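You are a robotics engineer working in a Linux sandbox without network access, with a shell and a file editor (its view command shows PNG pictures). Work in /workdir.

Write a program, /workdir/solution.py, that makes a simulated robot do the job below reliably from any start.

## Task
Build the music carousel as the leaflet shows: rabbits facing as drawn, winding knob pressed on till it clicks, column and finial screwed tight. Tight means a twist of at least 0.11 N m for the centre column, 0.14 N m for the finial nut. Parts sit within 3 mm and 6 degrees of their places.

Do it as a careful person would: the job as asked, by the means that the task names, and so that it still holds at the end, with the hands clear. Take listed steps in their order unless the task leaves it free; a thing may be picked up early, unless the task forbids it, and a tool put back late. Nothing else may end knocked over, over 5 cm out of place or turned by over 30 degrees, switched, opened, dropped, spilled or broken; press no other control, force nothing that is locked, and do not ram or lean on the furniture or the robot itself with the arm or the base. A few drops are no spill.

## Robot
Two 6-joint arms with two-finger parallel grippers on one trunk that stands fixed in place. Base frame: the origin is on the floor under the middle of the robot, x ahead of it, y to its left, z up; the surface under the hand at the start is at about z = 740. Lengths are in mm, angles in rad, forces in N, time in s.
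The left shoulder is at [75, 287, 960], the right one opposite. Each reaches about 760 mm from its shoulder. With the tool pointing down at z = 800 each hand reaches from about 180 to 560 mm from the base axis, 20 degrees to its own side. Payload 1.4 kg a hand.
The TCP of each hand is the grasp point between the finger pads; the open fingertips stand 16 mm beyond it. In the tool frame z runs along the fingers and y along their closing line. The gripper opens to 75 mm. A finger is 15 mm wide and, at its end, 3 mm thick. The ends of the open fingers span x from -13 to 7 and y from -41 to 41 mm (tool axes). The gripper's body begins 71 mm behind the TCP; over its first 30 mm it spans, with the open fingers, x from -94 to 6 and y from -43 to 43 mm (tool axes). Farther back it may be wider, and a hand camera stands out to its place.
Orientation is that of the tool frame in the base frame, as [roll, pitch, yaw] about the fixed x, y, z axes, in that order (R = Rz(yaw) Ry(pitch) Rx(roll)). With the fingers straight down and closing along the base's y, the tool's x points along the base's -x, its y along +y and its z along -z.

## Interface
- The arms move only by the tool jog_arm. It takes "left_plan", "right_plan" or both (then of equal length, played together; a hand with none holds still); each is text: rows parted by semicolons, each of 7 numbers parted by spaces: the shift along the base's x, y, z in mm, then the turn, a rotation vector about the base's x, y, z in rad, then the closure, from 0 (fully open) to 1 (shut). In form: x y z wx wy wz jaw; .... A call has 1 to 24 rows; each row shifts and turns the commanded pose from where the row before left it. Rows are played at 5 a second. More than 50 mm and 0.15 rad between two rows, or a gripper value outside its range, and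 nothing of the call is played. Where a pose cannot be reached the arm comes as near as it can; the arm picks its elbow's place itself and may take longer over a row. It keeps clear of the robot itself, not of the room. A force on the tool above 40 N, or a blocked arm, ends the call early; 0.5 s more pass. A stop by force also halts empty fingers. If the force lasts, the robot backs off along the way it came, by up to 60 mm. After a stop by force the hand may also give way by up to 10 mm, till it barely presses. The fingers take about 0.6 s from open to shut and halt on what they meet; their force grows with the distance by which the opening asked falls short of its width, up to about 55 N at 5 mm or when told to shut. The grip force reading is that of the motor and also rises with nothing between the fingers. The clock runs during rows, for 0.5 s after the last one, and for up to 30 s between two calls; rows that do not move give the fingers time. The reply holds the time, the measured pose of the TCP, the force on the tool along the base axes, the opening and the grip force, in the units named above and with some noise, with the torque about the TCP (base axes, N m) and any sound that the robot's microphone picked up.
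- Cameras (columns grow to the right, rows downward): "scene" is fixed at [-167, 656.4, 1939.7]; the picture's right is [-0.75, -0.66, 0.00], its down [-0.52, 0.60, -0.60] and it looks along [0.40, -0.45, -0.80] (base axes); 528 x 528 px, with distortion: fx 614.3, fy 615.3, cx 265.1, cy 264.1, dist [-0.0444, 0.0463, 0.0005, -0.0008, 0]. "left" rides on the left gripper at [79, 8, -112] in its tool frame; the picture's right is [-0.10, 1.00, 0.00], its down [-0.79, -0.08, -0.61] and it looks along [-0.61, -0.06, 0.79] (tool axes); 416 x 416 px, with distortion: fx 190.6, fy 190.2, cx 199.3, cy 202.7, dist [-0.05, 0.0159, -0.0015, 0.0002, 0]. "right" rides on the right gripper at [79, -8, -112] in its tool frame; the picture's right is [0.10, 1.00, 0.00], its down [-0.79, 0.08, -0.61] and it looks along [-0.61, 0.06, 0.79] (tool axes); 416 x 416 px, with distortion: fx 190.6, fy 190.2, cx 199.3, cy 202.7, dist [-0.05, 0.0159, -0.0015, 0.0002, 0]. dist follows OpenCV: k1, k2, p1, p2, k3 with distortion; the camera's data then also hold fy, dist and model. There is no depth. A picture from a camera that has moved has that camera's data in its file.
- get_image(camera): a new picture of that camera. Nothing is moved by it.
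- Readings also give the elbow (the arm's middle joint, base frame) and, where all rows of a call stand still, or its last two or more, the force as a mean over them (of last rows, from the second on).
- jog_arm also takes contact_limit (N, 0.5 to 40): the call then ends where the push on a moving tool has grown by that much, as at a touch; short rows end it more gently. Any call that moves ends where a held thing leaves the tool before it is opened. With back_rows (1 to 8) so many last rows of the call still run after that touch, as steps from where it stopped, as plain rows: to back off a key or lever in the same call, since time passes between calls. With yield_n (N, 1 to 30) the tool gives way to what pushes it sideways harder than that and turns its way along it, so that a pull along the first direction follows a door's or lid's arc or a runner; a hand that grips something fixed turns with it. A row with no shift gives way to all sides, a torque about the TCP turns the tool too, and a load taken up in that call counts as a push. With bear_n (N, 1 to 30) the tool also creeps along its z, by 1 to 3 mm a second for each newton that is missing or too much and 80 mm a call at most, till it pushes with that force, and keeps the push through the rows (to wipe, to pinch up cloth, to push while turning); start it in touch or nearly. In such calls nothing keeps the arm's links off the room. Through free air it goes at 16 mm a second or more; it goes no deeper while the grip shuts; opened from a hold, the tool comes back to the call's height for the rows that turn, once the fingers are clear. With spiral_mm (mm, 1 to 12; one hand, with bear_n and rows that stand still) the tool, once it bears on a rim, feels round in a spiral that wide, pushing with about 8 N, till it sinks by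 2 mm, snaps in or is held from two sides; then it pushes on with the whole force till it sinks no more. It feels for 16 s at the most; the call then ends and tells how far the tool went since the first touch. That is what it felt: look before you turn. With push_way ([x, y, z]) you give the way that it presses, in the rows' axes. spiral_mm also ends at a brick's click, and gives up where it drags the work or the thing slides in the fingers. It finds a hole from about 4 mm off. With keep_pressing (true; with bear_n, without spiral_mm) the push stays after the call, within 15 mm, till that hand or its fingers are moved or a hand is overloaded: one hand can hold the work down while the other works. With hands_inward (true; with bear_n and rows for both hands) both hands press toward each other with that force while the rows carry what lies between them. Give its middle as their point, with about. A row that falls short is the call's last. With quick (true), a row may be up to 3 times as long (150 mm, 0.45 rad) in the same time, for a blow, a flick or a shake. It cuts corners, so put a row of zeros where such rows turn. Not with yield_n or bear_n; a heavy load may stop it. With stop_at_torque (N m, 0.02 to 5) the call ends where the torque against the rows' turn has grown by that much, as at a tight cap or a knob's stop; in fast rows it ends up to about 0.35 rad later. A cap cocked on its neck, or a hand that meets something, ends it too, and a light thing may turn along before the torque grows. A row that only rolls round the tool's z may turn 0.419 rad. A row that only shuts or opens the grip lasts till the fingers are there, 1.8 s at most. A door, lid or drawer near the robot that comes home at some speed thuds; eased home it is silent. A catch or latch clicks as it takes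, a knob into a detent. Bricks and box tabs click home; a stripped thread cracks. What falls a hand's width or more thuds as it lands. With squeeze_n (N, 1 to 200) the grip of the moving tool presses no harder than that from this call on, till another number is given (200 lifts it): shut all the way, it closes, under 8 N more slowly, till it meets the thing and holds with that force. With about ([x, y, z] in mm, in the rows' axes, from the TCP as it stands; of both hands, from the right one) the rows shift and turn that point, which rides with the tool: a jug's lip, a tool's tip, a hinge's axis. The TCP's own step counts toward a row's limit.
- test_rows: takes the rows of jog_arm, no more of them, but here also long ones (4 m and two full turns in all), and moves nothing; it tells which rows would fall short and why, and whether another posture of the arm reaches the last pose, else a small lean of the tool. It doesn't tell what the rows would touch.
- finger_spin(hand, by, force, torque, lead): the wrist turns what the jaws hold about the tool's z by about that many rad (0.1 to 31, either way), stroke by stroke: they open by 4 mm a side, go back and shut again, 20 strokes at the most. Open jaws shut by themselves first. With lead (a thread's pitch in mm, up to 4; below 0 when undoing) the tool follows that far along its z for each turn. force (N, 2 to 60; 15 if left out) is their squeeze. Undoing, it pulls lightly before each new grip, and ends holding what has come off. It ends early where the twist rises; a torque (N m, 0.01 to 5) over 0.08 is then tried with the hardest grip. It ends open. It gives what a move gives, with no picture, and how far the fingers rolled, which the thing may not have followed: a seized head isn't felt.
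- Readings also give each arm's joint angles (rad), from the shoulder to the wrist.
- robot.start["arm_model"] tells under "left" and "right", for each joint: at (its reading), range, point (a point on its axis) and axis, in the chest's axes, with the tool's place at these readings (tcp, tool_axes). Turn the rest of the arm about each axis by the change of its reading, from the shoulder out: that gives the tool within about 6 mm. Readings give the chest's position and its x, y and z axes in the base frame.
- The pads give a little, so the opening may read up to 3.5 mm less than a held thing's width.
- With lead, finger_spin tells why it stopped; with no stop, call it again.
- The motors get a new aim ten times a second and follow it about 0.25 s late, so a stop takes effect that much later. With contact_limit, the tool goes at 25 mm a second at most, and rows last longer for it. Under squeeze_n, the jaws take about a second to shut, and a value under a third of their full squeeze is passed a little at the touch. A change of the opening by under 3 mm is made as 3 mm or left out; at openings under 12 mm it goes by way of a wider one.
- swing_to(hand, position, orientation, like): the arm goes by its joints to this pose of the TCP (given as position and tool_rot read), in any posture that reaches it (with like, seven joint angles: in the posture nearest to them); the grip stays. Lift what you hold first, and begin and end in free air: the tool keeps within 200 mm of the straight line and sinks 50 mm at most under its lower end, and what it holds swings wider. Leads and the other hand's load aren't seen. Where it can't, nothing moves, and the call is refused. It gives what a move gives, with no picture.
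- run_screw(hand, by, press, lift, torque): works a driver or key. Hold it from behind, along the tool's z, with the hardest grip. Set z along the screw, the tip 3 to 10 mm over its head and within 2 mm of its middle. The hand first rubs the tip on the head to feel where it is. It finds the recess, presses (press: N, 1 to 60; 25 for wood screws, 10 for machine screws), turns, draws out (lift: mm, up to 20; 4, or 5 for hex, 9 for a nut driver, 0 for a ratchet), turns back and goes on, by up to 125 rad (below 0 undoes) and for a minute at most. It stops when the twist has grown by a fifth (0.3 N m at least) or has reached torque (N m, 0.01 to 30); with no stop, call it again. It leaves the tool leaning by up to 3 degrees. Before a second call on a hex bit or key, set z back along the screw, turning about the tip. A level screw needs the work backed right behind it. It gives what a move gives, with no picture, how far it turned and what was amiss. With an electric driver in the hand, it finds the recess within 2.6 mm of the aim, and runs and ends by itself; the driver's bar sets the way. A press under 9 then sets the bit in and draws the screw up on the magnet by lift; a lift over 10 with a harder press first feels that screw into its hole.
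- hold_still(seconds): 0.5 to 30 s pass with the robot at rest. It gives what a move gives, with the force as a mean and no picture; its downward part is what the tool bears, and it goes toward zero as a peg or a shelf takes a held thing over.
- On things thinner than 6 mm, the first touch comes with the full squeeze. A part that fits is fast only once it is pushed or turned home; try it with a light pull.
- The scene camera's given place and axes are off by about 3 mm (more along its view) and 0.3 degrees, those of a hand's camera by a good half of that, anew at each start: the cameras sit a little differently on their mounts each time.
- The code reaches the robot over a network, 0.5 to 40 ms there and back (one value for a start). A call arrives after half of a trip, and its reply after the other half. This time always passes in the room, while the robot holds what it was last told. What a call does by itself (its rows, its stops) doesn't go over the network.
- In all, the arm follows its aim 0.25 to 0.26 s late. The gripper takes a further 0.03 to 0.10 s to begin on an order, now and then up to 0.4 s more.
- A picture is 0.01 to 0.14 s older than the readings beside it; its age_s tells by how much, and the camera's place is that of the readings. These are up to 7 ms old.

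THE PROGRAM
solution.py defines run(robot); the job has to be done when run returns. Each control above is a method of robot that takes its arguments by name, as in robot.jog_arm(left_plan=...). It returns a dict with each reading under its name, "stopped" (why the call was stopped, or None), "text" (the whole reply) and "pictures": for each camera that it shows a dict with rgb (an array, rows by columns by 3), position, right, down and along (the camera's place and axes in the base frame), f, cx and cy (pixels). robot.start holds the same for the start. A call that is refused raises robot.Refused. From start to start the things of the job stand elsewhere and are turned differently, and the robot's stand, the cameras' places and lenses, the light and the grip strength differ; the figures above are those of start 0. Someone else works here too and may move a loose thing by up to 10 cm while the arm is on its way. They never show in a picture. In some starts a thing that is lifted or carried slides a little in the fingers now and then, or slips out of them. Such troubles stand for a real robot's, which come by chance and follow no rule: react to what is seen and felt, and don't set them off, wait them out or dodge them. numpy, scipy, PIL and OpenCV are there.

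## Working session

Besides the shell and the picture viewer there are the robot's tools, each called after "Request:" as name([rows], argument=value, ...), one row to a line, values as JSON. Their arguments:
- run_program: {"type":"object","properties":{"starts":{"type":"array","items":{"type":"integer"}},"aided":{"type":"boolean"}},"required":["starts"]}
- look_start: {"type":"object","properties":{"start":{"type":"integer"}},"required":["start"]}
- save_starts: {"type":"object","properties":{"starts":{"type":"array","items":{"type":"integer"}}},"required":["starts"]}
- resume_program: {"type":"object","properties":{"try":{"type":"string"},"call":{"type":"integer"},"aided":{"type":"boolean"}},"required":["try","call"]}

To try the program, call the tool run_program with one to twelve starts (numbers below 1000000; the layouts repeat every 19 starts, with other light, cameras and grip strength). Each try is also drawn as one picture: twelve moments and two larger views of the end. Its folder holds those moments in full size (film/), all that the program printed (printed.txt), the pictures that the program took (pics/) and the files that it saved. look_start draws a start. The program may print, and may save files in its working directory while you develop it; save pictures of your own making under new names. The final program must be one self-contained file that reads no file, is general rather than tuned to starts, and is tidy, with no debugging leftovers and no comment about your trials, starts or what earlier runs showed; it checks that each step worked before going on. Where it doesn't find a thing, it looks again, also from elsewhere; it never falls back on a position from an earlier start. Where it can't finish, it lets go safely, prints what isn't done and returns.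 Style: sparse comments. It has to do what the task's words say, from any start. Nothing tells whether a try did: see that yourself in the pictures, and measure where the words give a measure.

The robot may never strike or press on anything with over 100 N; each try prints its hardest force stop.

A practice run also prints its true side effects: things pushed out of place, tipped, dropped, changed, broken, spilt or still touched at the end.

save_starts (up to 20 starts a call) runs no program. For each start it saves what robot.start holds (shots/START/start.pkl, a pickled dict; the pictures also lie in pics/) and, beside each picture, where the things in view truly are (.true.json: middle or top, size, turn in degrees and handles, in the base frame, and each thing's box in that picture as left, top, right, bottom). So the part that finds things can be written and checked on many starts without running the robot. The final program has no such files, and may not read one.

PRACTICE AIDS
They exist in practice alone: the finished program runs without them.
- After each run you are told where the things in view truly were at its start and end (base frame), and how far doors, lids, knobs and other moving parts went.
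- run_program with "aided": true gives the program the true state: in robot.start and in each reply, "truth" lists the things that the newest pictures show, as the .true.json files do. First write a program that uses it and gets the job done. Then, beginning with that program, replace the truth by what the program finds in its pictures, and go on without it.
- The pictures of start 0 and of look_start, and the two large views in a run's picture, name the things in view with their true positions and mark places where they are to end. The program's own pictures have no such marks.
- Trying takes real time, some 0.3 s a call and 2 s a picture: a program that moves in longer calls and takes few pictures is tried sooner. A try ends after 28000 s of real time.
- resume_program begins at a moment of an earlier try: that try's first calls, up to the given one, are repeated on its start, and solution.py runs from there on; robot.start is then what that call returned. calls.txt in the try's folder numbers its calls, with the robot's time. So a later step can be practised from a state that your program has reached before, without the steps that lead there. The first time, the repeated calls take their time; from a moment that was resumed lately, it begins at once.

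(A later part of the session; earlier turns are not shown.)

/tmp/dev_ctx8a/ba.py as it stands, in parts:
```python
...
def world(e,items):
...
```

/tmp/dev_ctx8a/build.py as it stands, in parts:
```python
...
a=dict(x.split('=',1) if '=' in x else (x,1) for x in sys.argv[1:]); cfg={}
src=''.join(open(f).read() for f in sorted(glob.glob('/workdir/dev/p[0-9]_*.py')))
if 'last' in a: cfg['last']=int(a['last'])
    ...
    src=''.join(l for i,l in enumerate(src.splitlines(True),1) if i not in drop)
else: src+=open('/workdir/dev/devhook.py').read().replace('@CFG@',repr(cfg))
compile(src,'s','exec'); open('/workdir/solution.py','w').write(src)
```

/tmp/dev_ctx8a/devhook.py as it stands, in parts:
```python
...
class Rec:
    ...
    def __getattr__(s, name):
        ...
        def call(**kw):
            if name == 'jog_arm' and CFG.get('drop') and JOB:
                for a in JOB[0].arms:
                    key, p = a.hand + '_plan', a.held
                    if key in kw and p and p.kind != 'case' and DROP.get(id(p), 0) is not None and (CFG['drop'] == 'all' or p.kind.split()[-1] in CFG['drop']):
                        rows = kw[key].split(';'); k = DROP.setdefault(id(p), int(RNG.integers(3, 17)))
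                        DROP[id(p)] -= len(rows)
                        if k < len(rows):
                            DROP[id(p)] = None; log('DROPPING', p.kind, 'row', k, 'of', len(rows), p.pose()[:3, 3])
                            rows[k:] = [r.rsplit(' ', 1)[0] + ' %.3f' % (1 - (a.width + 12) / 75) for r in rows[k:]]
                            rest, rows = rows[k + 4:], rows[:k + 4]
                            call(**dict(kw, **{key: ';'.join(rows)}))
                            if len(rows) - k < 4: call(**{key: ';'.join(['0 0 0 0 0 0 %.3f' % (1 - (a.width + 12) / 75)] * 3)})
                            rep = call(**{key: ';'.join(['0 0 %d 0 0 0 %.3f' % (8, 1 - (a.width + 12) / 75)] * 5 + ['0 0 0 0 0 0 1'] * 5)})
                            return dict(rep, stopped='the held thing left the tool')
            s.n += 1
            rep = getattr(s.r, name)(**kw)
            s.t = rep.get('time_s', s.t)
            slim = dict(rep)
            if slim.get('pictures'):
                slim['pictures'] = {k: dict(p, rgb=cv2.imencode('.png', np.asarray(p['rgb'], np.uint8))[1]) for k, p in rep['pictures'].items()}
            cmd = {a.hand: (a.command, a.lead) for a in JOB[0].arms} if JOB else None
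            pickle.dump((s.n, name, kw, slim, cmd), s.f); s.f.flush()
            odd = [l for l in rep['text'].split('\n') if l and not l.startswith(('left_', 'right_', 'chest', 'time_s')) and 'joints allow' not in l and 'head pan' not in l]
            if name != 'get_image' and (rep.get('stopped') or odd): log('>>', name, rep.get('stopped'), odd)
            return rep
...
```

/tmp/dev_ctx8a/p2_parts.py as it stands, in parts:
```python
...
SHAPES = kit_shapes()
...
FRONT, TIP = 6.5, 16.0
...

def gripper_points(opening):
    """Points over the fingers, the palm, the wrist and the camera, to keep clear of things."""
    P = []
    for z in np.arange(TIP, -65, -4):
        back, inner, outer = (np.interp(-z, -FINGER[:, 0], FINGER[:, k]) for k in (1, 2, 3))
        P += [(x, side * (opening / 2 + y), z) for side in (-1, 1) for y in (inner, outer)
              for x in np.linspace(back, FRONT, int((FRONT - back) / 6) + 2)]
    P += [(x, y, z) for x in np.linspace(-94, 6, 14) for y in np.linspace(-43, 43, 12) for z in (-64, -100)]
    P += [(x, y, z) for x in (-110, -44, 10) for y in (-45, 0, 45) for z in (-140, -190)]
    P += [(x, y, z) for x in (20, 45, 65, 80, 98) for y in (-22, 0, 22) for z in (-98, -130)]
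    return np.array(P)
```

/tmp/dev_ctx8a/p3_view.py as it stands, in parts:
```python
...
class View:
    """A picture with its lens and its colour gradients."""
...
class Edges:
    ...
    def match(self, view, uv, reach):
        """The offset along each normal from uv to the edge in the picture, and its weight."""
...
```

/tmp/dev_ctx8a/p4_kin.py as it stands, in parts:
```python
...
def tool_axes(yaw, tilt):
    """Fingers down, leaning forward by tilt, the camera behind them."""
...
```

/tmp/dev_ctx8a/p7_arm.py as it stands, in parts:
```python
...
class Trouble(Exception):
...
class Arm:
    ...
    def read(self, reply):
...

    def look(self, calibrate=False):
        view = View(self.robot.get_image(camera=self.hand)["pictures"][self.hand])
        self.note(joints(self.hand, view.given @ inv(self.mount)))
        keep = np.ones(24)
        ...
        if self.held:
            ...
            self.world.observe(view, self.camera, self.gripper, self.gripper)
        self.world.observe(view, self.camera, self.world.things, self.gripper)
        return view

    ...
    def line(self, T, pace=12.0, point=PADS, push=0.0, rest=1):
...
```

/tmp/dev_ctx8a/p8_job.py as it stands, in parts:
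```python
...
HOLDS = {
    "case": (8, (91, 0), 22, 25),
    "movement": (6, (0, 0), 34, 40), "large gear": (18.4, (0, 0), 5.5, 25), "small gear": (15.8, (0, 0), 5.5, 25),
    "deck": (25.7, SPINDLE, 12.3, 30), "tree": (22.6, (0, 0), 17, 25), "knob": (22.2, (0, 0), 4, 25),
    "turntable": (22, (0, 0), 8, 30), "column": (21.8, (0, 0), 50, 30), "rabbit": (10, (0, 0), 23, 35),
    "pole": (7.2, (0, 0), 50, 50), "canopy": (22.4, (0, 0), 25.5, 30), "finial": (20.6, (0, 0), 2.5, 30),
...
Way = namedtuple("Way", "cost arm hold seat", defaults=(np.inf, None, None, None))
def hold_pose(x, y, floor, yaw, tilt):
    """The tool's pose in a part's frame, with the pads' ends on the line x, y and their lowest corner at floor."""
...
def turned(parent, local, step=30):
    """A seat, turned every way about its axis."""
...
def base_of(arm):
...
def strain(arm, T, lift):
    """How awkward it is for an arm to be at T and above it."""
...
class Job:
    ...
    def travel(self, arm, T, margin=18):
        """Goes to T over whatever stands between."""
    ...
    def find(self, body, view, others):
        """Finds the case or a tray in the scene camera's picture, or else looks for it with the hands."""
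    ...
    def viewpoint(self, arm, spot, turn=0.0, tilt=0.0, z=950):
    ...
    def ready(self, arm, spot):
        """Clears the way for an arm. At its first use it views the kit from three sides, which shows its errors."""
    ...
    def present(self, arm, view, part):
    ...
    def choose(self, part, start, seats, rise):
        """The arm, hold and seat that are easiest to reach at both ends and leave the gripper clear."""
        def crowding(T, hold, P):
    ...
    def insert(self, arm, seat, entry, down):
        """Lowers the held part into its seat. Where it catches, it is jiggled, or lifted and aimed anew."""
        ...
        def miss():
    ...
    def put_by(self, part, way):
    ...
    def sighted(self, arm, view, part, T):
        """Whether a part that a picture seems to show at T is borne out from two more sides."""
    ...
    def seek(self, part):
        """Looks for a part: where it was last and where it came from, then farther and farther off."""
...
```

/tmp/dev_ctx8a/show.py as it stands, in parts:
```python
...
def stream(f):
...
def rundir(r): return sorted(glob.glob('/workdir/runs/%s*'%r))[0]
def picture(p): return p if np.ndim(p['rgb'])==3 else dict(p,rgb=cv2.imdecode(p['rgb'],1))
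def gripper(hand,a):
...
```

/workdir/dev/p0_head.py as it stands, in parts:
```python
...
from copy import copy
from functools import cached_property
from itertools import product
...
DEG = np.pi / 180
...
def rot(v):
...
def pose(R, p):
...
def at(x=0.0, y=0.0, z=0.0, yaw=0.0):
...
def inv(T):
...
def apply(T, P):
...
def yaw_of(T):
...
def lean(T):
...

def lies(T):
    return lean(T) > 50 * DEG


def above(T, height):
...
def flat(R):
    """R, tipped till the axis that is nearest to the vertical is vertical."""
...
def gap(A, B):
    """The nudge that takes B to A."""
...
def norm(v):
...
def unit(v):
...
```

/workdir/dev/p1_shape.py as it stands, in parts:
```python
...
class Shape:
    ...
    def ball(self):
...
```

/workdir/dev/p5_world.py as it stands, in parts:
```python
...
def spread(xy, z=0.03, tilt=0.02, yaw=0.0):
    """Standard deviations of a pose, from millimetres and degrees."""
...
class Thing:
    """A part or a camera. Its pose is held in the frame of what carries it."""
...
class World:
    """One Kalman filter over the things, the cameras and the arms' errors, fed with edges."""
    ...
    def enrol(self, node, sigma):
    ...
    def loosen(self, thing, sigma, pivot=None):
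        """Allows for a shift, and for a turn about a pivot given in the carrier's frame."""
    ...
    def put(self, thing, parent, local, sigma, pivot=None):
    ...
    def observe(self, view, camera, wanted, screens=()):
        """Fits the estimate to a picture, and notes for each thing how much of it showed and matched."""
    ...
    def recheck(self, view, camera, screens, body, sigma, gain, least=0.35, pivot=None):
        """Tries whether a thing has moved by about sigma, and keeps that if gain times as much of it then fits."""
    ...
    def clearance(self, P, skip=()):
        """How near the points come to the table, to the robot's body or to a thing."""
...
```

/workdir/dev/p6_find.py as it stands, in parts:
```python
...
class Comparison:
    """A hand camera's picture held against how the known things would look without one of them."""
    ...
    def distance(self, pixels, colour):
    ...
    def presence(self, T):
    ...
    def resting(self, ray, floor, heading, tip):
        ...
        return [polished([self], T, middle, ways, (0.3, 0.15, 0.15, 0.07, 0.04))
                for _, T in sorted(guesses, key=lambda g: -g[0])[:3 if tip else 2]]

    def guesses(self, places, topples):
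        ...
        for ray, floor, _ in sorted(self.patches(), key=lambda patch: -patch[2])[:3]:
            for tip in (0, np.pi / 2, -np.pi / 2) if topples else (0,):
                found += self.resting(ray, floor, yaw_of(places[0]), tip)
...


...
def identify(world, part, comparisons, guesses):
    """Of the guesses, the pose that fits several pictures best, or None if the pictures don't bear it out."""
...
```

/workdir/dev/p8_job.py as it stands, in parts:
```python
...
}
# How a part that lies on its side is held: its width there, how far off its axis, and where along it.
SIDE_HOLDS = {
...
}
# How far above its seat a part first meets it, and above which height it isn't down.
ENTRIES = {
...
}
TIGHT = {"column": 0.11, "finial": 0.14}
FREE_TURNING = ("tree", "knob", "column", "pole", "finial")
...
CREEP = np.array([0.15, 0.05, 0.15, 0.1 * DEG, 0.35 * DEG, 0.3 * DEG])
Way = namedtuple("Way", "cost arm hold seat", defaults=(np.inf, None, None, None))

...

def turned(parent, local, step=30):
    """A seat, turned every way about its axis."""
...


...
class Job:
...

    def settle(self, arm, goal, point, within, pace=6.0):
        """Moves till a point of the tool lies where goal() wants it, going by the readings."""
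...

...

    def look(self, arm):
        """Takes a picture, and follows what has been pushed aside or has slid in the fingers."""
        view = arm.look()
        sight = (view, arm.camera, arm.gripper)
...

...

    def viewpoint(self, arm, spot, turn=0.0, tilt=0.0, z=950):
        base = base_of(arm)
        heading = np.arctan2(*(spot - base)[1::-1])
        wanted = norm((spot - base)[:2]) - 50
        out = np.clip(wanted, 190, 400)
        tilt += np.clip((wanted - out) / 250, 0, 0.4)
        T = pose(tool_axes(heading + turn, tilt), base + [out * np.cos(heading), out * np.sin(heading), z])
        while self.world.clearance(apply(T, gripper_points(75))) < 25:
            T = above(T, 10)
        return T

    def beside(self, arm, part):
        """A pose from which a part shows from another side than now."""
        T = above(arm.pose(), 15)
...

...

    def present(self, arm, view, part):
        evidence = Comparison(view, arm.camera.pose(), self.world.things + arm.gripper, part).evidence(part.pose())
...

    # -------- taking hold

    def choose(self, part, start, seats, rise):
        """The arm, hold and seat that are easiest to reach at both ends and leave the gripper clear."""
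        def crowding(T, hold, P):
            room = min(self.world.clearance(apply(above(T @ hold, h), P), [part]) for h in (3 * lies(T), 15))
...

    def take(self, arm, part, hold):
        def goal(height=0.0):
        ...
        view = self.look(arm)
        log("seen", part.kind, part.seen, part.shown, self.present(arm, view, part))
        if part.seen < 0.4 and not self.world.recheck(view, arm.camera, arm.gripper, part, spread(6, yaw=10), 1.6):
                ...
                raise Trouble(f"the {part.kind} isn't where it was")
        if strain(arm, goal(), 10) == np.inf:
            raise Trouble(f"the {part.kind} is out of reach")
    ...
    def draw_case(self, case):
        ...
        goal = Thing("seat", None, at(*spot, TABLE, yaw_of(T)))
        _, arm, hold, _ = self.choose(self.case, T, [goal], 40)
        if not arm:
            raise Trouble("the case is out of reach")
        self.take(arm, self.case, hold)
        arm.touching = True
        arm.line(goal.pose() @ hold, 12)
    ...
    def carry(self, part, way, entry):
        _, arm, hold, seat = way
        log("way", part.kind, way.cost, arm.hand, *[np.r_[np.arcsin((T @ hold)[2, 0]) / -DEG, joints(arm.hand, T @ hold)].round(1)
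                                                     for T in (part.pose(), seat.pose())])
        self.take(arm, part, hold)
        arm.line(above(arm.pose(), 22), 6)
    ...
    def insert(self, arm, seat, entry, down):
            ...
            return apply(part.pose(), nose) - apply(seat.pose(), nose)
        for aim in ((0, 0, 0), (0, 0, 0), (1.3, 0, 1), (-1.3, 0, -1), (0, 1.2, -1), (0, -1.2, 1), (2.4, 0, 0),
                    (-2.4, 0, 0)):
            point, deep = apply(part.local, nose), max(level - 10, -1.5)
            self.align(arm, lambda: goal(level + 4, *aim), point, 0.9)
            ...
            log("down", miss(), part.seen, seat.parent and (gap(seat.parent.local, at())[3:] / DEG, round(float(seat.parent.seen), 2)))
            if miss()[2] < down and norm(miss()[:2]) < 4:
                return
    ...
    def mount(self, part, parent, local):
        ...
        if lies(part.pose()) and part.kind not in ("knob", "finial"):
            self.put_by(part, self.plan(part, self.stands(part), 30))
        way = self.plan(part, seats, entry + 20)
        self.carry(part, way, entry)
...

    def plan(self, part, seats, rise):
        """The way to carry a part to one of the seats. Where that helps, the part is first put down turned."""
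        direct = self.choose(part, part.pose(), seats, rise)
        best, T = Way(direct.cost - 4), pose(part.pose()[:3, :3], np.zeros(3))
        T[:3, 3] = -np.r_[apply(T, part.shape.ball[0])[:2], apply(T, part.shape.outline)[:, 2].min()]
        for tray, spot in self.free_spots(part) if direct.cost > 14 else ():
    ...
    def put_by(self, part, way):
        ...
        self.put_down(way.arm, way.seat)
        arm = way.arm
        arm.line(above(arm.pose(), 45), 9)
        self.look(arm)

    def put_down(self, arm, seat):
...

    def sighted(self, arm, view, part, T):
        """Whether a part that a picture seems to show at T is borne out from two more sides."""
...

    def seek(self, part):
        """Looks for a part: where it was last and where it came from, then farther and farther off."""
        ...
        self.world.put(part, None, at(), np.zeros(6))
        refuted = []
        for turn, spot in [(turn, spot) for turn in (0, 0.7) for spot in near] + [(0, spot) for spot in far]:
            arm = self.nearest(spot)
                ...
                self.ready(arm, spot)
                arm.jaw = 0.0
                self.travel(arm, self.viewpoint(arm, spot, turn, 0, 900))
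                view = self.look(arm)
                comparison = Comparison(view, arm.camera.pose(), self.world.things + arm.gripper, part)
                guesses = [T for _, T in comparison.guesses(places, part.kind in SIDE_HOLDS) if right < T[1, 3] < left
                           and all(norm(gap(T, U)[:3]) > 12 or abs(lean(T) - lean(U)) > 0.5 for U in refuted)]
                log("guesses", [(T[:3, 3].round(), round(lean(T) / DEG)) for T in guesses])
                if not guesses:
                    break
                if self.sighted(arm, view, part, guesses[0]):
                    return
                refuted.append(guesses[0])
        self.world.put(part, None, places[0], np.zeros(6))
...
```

```bash
cd /workdir && cat > dev/ed.py <<'E'
class Ed:
    def __init__(s,f): s.f='/workdir/dev/'+f; s.s=open(s.f).read()
    def sub(s,a,b,n=1):
        if s.s.count(a)==0 or n and s.s.count(a)!=n: print('SKIPPED',s.s.count(a),repr(a[:90])); return s
        s.s=s.s.replace(a,b); return s
    def between(s,a,b,new):
        i=s.s.find(a); j=s.s.find(b,i+1)
        if i<0 or j<0: print('SKIPPED',repr(a[:60]),repr(b[:60])); return s
        s.s=s.s[:i]+new+s.s[j:]; return s
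    def save(s): open(s.f,'w').write(s.s)
E
python - <<'E'
import sys; sys.path.insert(0,'/workdir/dev')
from ed import Ed
e=Ed('p8_job.py')
e.between('# How a part that lies on its side is held','# How far above its seat','''# How a part that lies on its side is held, best first: its width there, how far off its axis, and how far along it.
SIDE_HOLDS = {
    "movement": [(6, 0, z) for z in (45, 36)], "tree": [(22.6, 0, z) for z in (27, 22, 32)], "knob": [(22.2, 0, 9)],
    "rabbit": [(8.5, 6, 40), (8.5, 6, 42), (8.5, 6, 44), (24.2, 0, 5)], "finial": [(20.6, 0, 6)],
    "column": [(21.8, 0, z) for z in (58, 66, 44, 28, 10)], "pole": [(7.2, 0, z) for z in (54, 61, 44, 33, 20, 8)],
}
''')
e.sub('''"cost arm hold seat", defaults=(np.inf, None, None, None))''','''"cost arm hold width seat", defaults=(np.inf, None, None, None, None))''')
e.between('def lies(T):','def turned(parent','''def opening_for(T, width):
    return width + (9 if lies(T) else 14)


def side_holds(kind, T):
    heading, lowest = np.arctan2(T[1, 2], T[0, 2]), apply(T, SHAPES[kind].outline)[:, 2].min()
    for rank, (width, aside, place) in enumerate(SIDE_HOLDS[kind]):
        x, y, z = apply(T, [aside, 0, place])
        rolls = (0, -14, 14) if width > 20 and kind != "rabbit" else (0,)
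        for roll, yaw, tilt in product(rolls, (0, np.pi), (-38, -32, -15, 0, 14, 25, 34)):
            hold = (inv(T) @ at(x, y, z, heading) @ pose(rot([roll * DEG, 0, 0]), np.zeros(3))
                    @ hold_pose(0, 0, -min(z - lowest - 1, 7 - abs(roll) / 5), yaw, tilt * DEG))
            P = apply(hold, gripper_points(width + 4))
            covered = kind != "rabbit" or ((np.abs(P[:, 1]) < 3) & (P[:, 2] < 38)).any()
            if covered and SHAPES[kind].distance(P).min() > 0:
                yield hold, width, (tilt / 30) ** 2 + (roll / 8) ** 2 + rank / 2


def holds_for(kind, T):
    """The ways to hold a part that is at T: the tool's pose on it, the width between the fingers and a cost."""
    width, (x, y), floor, _ = HOLDS[kind]
    if kind == "case":
        return [(hold_pose(side * x, y, floor, np.pi / 2, tilt * DEG), width, (tilt / 15) ** 2 + (y / 50) ** 2)
                for side in (-1, 1) for y in (-40, -20, 0) for tilt in (0, 10, 20, 30)]
    if lies(T):
        return list(side_holds(kind, T))
    yaws, shifts = ((0, 180), (0, -5, 5)) if kind == "rabbit" else (range(0, 360, 15), (0,))
    return [(hold_pose(x + shift, y, floor, yaw * DEG, tilt * DEG), width, (tilt / 14) ** 2 + (shift / 8) ** 2)
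            for yaw in yaws for shift in shifts for tilt in range(-28, 43, 7)]


''')
e.between('    def viewpoint(self','    def beside','''    def viewpoint(self, arm, spot, turn=0.0, tilt=0.0, z=950):
        """A pose from which a spot shows between the fingers, from a side that is turned off the arm's way."""
        base = base_of(arm)
        heading = np.arctan2(*(spot - base)[1::-1]) + turn
        way = (spot - base)[:2] - 50 * np.array([np.cos(heading), np.sin(heading)])
        out = np.clip(norm(way), 190, 400)
        tilt += np.clip((norm(way) - out) / 250, 0, 0.4)
        T = pose(tool_axes(heading, tilt), base + [*(out * unit(way)), z])
        while self.world.clearance(apply(T, gripper_points(75))) < 25:
            T = above(T, 10)
        return T

''')
e.between('    def present(self','    # -------- taking hold','')
e.between('        def crowding(T','    def take(self','''        def crowding(T, hold, opening):
            P = gripper_points(opening)
            room = min(self.world.clearance(apply(above(T @ hold, h), P), [part]) for h in (3 * lies(T), 15))
            return 3 * max(4 - room, 0) + 0.05 * max(12 - room, 0) if room > 0.5 else np.inf

        def hidden(way):
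            T = way.seat.pose()
            sight = np.linspace(T[:3, 3], (T @ way.hold @ way.arm.mount)[:3, 3], 25) + [0, 0, 12]
            return part.kind == "pole" and self.world.clearance(sight, [part, way.seat.parent]) < 6
        best = Way()
        firsts = [Way(cost + strain(arm, start @ hold, 25 if lies(start) else 60), arm, hold, width)
                  for hold, width, cost in holds_for(part.kind, start) for arm in self.arms]
        for cost, arm, hold, width, _ in sorted(firsts, key=lambda way: way.cost):
            if cost >= best.cost:
                break
            ways = [Way(cost + 1.5 * strain(arm, seat.pose() @ hold, rise), arm, hold, width, seat) for seat in seats]
            ways = sorted((way for way in ways if way.cost < best.cost), key=lambda way: way.cost)
            tight = crowding(start, hold, opening_for(start, width)) if ways else 0
            for way in ways:
                if way.cost + tight < best.cost:
                    total = way.cost + max(tight, crowding(way.seat.pose(), hold, width + 6)) + 2 * hidden(way)
                    best = way._replace(cost=total) if total < best.cost else best
        return best

''')
e.between('    def take(self','        if strain(arm, goal(), 10)','''    def confirm(self, arm, part):
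        """Checks that a part is where it's expected. It, or its tray, may have been pushed a little."""
        self.world.loosen(part, spread(1, yaw=1))
        view = self.look(arm)
        sight = (view, arm.camera, arm.gripper)
        log("seen", part.kind, part.seen, part.shown, Comparison(view, arm, part).presence(part.pose()))
        if part.seen < 0.4 and part.parent in self.bodies:
            self.world.recheck(*sight, part.parent, spread(8, yaw=3), 1.25)
        if part.seen < 0.4 and not self.world.recheck(*sight, part, spread(6, yaw=10), 1.6):
            if Comparison(view, arm, part).presence(part.pose()) < (0.3 if part.seen < 0.15 else 0):
                raise Trouble(f"the {part.kind} isn't where it was")

    def take(self, part, way):
        _, arm, hold, width, _ = way

        def goal(height=0.0):
            return above(part.pose() @ hold, height)
        outline = apply(part.pose(), part.shape.outline) - goal()[:3, 3]
        clear = outline[np.hypot(*outline.T[:2]) < 50, 2].max() + TIP
        self.ready(arm, part.pose()[:3, 3])
        arm.jaw = 1 - opening_for(part.pose(), width) / 75
        self.travel(arm, goal(clear + 30))
        self.confirm(arm, part)
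''')
e.sub('''        _, arm, hold, _ = self.choose(self.case, T, [goal], 40)
        if not arm:
            raise Trouble("the case is out of reach")
        self.take(arm, self.case, hold)
''','''        way = self.choose(self.case, T, [goal], 40)
        arm, hold = way.arm, way.hold
        if not arm:
            raise Trouble("the case is out of reach")
        self.take(self.case, way)
''')
e.sub("        _, arm, hold, seat = way\n        log(\"way\"","        _, arm, hold, _, seat = way\n        log(\"way\"")
e.sub("self.take(arm, part, hold)","self.take(part, way)")
e.sub('''        for aim in ((0, 0, 0), (0, 0, 0), (1.3, 0, 1), (-1.3, 0, -1), (0, 1.2, -1), (0, -1.2, 1), (2.4, 0, 0),
                    (-2.4, 0, 0)):
''','''        for tries, aim in enumerate(AIMS):
''')
e.sub("if miss()[2] < down and norm(miss()[:2]) < 4:","if miss()[2] < down + min(0.4 * tries, 1.2) and norm(miss()[:2]) < 4:")
e.sub('''TIGHT = {''','''# Where a part is aimed, try after try: ahead, to the left and turned.
AIMS = ((0, 0, 0), (0, 0, 0), (1.3, 0, 1), (-1.3, 0, -1), (0, 1.2, -1), (0, -1.2, 1), (2.4, 0, 0), (-2.4, 0, 0))
TIGHT = {''')
e.sub('self.present(arm, view, part)','Comparison(view, arm, part).presence(part.pose())',0)
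e.sub('''            self.put_by(part, self.plan(part, self.stands(part), 30))
''','''            self.stand_up(part)
''')
e.sub('''    def plan(self''','''    def stand_up(self, part):
        stands = self.stands(part)
        if part.kind == "pole":
            ends = [part.pose(), part.pose() @ pose(rot([np.pi, 0, 0]), 2 * part.shape.ball[0])]
            T = min(ends, key=lambda T: self.choose(part, T, stands, 30).cost)
            self.world.put(part, None, T, spread(1, 0.7, 1, 2), apply(T, part.shape.ball[0]))
        self.put_by(part, self.plan(part, stands, 30))

    def plan(self''')
e.sub("pose(part.pose()[:3, :3], np.zeros(3))\n","pose(flat(part.pose()[:3, :3]), np.zeros(3))\n")
e.sub('''        arm = way.arm
        arm.line(above(arm.pose(), 45), 9)
        self.look(arm)
''','''        way.arm.line(above(way.arm.pose(), 45), 9)
        if not self.sighted(way.arm, part, [part.pose()]):
            raise Trouble(f"the {part.kind} hasn't stayed where it was put")
''')
e.between('    def sighted(self','    def seek(self','''    def sighted(self, arm, part, guesses):
        """Views the place of the first guess from three sides, and tells whether the part was found there."""
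        was, middle, comparisons = part.pose(), part.shape.ball[0], []
        spot = apply(guesses[0], middle)
        self.world.put(part, None, guesses[0], np.zeros(6))
        self.open_wide(arm)
        for turn in (0.85, 0, -0.85):
            self.travel(arm, self.viewpoint(arm, spot, turn, 0, spot[2] + 60))
            comparisons.append(Comparison(self.look(arm, part), arm, part))
        guesses = guesses + [T for c in comparisons for T in c.guesses(guesses[:1], part.kind in SIDE_HOLDS)]
        T = identify(self.world, part, comparisons, [T for T in guesses if norm(apply(T, middle) - spot) < 45])
        log("sighted", part.kind, T is not None and (apply(T, middle), lean(T) / DEG))
        if T is None:
            self.world.put(part, None, was, np.zeros(6))
        else:
            self.world.put(part, None, T, spread(1, 0.7, 1, 2), apply(T, middle))
        return T is not None

''')
e.sub('''                comparison = Comparison(view, arm.camera.pose(), self.world.things + arm.gripper, part)
                guesses = [T for _, T in comparison.guesses(places, part.kind in SIDE_HOLDS) if right < T[1, 3] < left
                           and all(norm(gap(T, U)[:3]) > 12 or abs(lean(T) - lean(U)) > 0.5 for U in refuted)]
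                log("guesses", [(T[:3, 3].round(), round(lean(T) / DEG)) for T in guesses])
''','''                guesses = [T for T in Comparison(view, arm, part).guesses(places, part.kind in SIDE_HOLDS)
                           if right < T[1, 3] < left and all(norm(apply(T, middle) - p) > 25 for p in refuted)]
                log("guesses", [(apply(T, middle).round(), round(lean(T) / DEG)) for T in guesses[:3]])
''')
e.sub('''                if self.sighted(arm, view, part, guesses[0]):
                    return
                refuted.append(guesses[0])''','''                if self.sighted(arm, part, guesses):
                    return
                refuted.append(apply(guesses[0], middle))''')
e.sub("        refuted = []\n","        middle, refuted = part.shape.ball[0], []\n")
e.sub("                arm.jaw = 0.0\n","                self.open_wide(arm)\n")
e.sub('''    def settle(self''','''    def open_wide(self, arm):
        while self.world.clearance(apply(arm.pose(), gripper_points(75))) < 10 and arm.pose()[2, 3] < 960:
            arm.line(above(arm.pose(), 30), 9)
        arm.jaw = 0.0

    def settle(self''')
e.sub('''    def look(self, arm):
        """Takes a picture, and follows what has been pushed aside or has slid in the fingers."""
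        view = arm.look()''','''    def look(self, arm, ignored=None):
        """Takes a picture, and follows what has been pushed aside or has slid in the fingers."""
        view = arm.look(ignored=ignored)''')
e.save()
e=Ed('p7_arm.py')
e.sub("def look(self, calibrate=False):","def look(self, calibrate=False, ignored=None):")
e.sub("self.world.observe(view, self.camera, self.world.things, self.gripper)","self.world.observe(view, self.camera, [t for t in self.world.things if t is not ignored], self.gripper)")
e.save()
e=Ed('p2_parts.py')
e.sub("def gripper_points(opening):","@lru_cache(64)\ndef gripper_points(opening):")
e.save()
e=Ed('p0_head.py')
e.sub("import cached_property","import cached_property, lru_cache")
e.save()
E
grep -n "present(\|widths(" dev/p*.py; python dev/build.py
cat > dev/idt.py <<'E'
# idt.py RUN ... : identify() on the recorded views of earlier searches, against the truth
__name__='x'
exec(open('/workdir/dev/show.py').read())
import re,types
from multiprocessing import Pool
V=os.environ.get('V'); OUT=[]
def log(*a): OUT.append(' '.join(str(round(float(x),1)) if isinstance(x,(float,np.floating)) else str(x) for x in a))
def case(a):
    d,kind,ns=a; OUT.clear()
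    calls={c[0]:c for c in stream(d+'/calls.pkl') if c[0] in ns}; obs={}
    for o in stream(d+'/obs.pkl'):
        if o[0] in ns: obs.setdefault(o[0],[]).append(o)
    first=obs[ns[0]][0][4]['things']; k=[i for i,t in enumerate(first) if t[0]==kind and t[1][2,3]<100]
    last=obs[ns[-1]][-1][4]['things']
    if not k: return ''
    k=k[0]; cs=[]; t0=time.time()
    for n in ns:
        _,hand,_,cam,st,_=obs[n][0]; w=World()
        for kd,T,_,_ in st['things']: w.enrol(Thing(kd,None,T),np.zeros(6))
        g=gripper(hand,st['arms'][hand]); arm=types.SimpleNamespace(world=w,camera=Thing('camera',None,cam),gripper=[Thing('finger',None,T,s) for s,T in g]); part=w.things[k]
        cs.append(Comparison(View(picture(calls[n][3]['pictures'][hand])),arm,part))
    old=obs[ns[-1]][0][4]['things'][k][1]; mid=part.shape.ball[0]; spot=apply(old,mid)
    G=[T for c in cs for T in c.guesses([at(400,0,0,-1.5)],kind in SIDE_HOLDS) if norm(apply(T,mid)-spot)<45]
    T=identify(w,part,cs,G); tr=[t for n in ns for t in calls[n][3].get('truth') or [] if kind in t['name'] and norm(np.array(t['centre'])-spot)<60]
    tr=min(tr,key=lambda t:norm(np.array(t['centre'])-spot),default=None)
    return '%s %s %d old %s %.0f | new %s | true %s %.0fs'%(d[-11:],kind,ns[0],spot.round(),lean(old)/DEG,T is not None and '%s %.0f yaw %.0f'%(apply(T,mid).round(),lean(T)/DEG,yaw_of(T)/DEG),tr and (tr['centre'],tr['tilt'],tr['yaw']),time.time()-t0)+('\n'+'\n'.join(OUT) if V else '')
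J=[]
for r in sys.argv[1:]:
    d=rundir(r); L=[l for l in open(d+'/log.txt') if ' guesses [(' in l or ' sighted ' in l]; seen=set()
    for a,b,c in zip(L,L[1:],L[2:]):
        if 'guesses' in a and 'sighted' in b and 'sighted' in c:
            key=(re.findall(r'sighted (.*?) \[',b)[0],tuple(np.round(np.array(re.findall(r'\[([^\]]*)\]',b)[1].split(),float)/25)))
            if key not in seen: J.append((d,key[0],[int(re.match(r'\[(\d+)',x)[1]) for x in (a,b,c)]))
            seen.add(key)
import __main__; __main__.case=case; case.__module__='__main__'
with Pool(4) as p:
    for r in p.imap(case,J): print(r)
E
nproc; OMP_NUM_THREADS=1 timeout 550 python dev/idt.py 027 028 029_start30 029_start33 029_start36 029_start37 029_start41 029_start45
```

```text
2
/028_start2 rabbit 703 old [ 462. -193.  756.] 99 | new [ 463. -193.  755.] 104 yaw -77 | true ([456.0, -206.0, 754.0], 102, -82.0) 18s
/028_start2 rabbit 723 old [ 466. -192.  760.] 102 | new [ 469. -193.  755.] 105 yaw -76 | true ([462.0, -206.0, 755.0], 105, -82.0) 21s
/028_start2 rabbit 741 old [ 481. -188.  756.] 94 | new [ 480. -189.  756.] 94 yaw -75 | true ([473.0, -202.0, 757.0], 90, -78.0) 20s
/028_start2 rabbit 771 old [ 494. -185.  755.] 74 | new [ 493. -185.  756.] 74 yaw -80 | true ([485.0, -199.0, 758.0], 72, -80.0) 20s
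/028_start2 rabbit 878 old [ 483. -320.  769.] 1 | new [ 484. -320.  767.] 2 yaw -90 | true ([473.0, -333.0, 768.0], 0, -92.0) 16s
/028_start2 rabbit 923 old [ 462. -384.  757.] 100 | new [ 462. -384.  756.] 102 yaw -89 | true ([450.0, -397.0, 755.0], 102, -92.0) 15s
/028_start2 rabbit 946 old [ 470. -386.  758.] 102 | new [ 470. -386.  758.] 104 yaw -82 | true ([458.0, -399.0, 756.0], 106, -90.0) 20s
/028_start2 pole 1029 old [ 408. -193.  779.] 24 | new False | true ([401.0, -204.0, 783.0], 25, -95.0) 4s
/028_start2 pole 1076 old [ 417. -244.  778.] 8 | new [ 416. -244.  778.] 7 yaw -88 | true ([409.0, -255.0, 779.0], 7, -96.0) 8s
/028_start2 pole 1163 old [499. -71. 741.] 91 | new [499. -72. 743.] 93 yaw -60 | true ([496.0, -87.0, 744.0], 90, -57.0) 8s
029_start30 rabbit 451 old [ 464. -315.  751.] 97 | new [ 464. -315.  753.] 98 yaw 167 | true ([464.0, -333.0, 770.0], 13, -93.0) 20s
029_start33 deck 118 old [547. 394. 759.] 0 | new [547. 394. 759.] 0 yaw -85 | true ([545.0, 393.0, 756.0], 0, -85.0) 21s
029_start33 deck 138 old [548. 387. 759.] 0 | new [548. 387. 759.] 1 yaw -86 | true ([547.0, 386.0, 756.0], 0, -86.0) 17s
029_start36 pole 474 old [ 397. -185.  778.] 7 | new [ 396. -185.  777.] 8 yaw -80 | true ([408.0, -182.0, 779.0], 8, -78.0) 7s
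029_start36 pole 715 old [ 392. -348.  778.] 1 | new [ 392. -348.  778.] 1 yaw -85 | true ([408.0, -344.0, 779.0], 0, -98.0) 4s
029_start37 pole 544 old [340.  53. 794.] 92 | new [332.  55. 808.] 87 yaw -18 | true ([329.0, 52.0, 802.0], 106, 0.0) 8s
029_start41 knob 190 old [409. 377. 753.] 91 | new [410. 377. 753.] 2 yaw -89 | true ([398.0, 382.0, 754.0], 0, -79.0) 8s
029_start41 knob 230 old [385. 345. 757.] 82 | new [388. 345. 753.] 2 yaw 94 | true ([377.0, 350.0, 754.0], 0, 14.0) 7s
029_start41 knob 369 old [385. 342. 754.] 82 | new [385. 343. 754.] 2 yaw 94 | true ([374.0, 348.0, 754.0], 0, 14.0) 5s
029_start45 rabbit 584 old [ 468. -256.  770.] 1 | new [ 469. -256.  767.] 2 yaw -89 | true ([472.0, -258.0, 768.0], 0, -91.0) 10s
029_start45 pole 712 old [ 403. -227.  750.] 86 | new [ 403. -227.  750.] 92 yaw -38 | true ([407.0, -229.0, 749.0], 90, -35.0) 6s
029_start45 pole 862 old [487. -17. 744.] 90 | new [489. -16. 744.] 93 yaw 125 | true ([492.0, -19.0, 744.0], 90, -61.0) 6s
029_start45 finial 1171 old [ 504. -428.  758.] 1 | new [ 504. -428.  758.] 1 yaw -86 | true ([505.0, -431.0, 758.0], 0, -87.0) 5s
```

```bash
cd /workdir && python - <<'E'
import sys; sys.path.insert(0,'/workdir/dev')
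from ed import Ed
Ed('p6_find.py').sub("for tip in (0, np.pi / 2, -np.pi / 2) if topples else (0,):","for tip in (0, 0.4, np.pi / 2, -np.pi / 2) if topples else (0,):").sub("[:3 if tip else 2]]","[:3 if abs(tip) > 1 else 2]]").save()
Ed('devhook.py').sub("RNG.integers(3, 17)","RNG.integers(4, 13)").save()
E
OMP_NUM_THREADS=1 timeout 550 python dev/idt.py 028 029_start41 | grep "pole\|knob"; python dev/build.py drop=all; python -m pyflakes solution.py 2>/dev/null | head
```

```text
/028_start2 pole 1029 old [ 408. -193.  779.] 24 | new False | true ([401.0, -204.0, 783.0], 25, -95.0) 4s
/028_start2 pole 1076 old [ 417. -244.  778.] 8 | new [ 416. -244.  778.] 7 yaw -81 | true ([409.0, -255.0, 779.0], 7, -96.0) 8s
/028_start2 pole 1163 old [499. -71. 741.] 91 | new [499. -72. 743.] 93 yaw -60 | true ([496.0, -87.0, 744.0], 90, -57.0) 9s
029_start41 knob 190 old [409. 377. 753.] 91 | new [410. 377. 753.] 3 yaw -168 | true ([398.0, 382.0, 754.0], 0, -79.0) 6s
029_start41 knob 230 old [385. 345. 757.] 82 | new [388. 345. 753.] 2 yaw 94 | true ([377.0, 350.0, 754.0], 0, 14.0) 6s
029_start41 knob 369 old [385. 342. 754.] 82 | new [385. 343. 754.] 2 yaw 94 | true ([374.0, 348.0, 754.0], 0, 14.0) 4s
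```

```bash
cd /workdir && V=1 OMP_NUM_THREADS=1 timeout 550 python dev/idt.py 028 | grep -A8 "pole 1029"; RAW=1 python dev/show.py 028 1.3 3 0 1029 1031 1033
```

```text
/028_start2 pole 1029 old [ 408. -193.  779.] 24 | new False | true ([401.0, -204.0, 783.0], 25, -95.0) 5s
  guess [ 407. -192.  782.] 26 -71 36.9 78.7 [1.07]
/028_start2 pole 1076 old [ 417. -244.  778.] 8 | new [ 416. -244.  778.] 7 yaw -81 | true ([409.0, -255.0, 779.0], 7, -96.0) 8s
  guess [ 416. -244.  778.] 7 -88 174.9 370.9 [1.31 1.59 1.41]
  guess [ 416. -244.  778.] 7 94 173.7 370.6 [1.31 1.59 1.41]
  guess [ 416. -244.  778.] 7 -81 174.3 376.0 [1.31 1.61 1.41]
  guess [ 445. -247.  740.] 90 -95 0.0 0.0 []
  guess [ 445. -247.  740.] 90 85 0.0 0.0 []
  guess [ 445. -247.  740.] 90 85 0.0 0.0 []
[1029, 1031, 1033]
```

View /workdir/v/a.png

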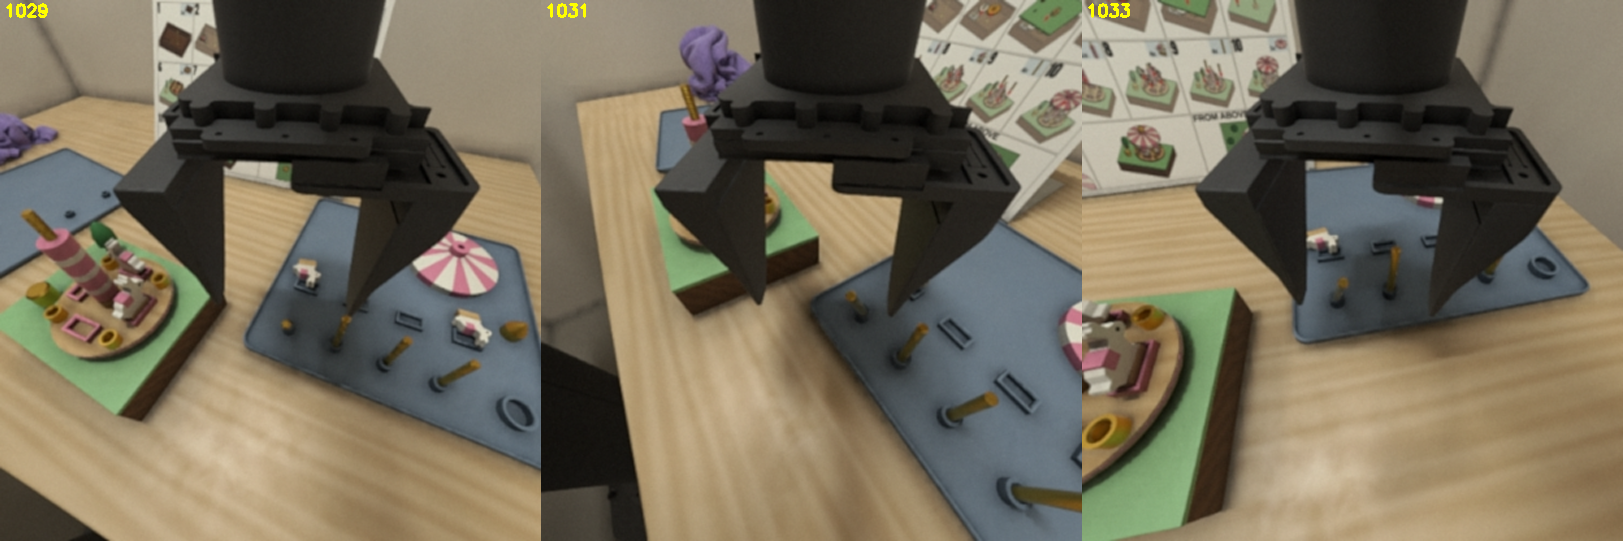

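```bash
cd /workdir && ls && wc dev/p*.py
```

```text
dev
pics
runs
shots
solution.py
start0
sv
v
   93   280  1989 dev/p0_head.py
  127   970  6381 dev/p1_shape.py
  115  1020  6484 dev/p2_parts.py
  136   949  6853 dev/p3_view.py
   73   439  2913 dev/p4_kin.py
  184  1045  8777 dev/p5_world.py
  217  1556 11958 dev/p6_find.py
  175  1011  8653 dev/p7_arm.py
  741  4508 38108 dev/p8_job.py
   15    38   414 dev/p9_run.py
   26   109  1692 dev/pl.py
   58   150  5303 dev/pm.py
 1960 12075 99525 total
```

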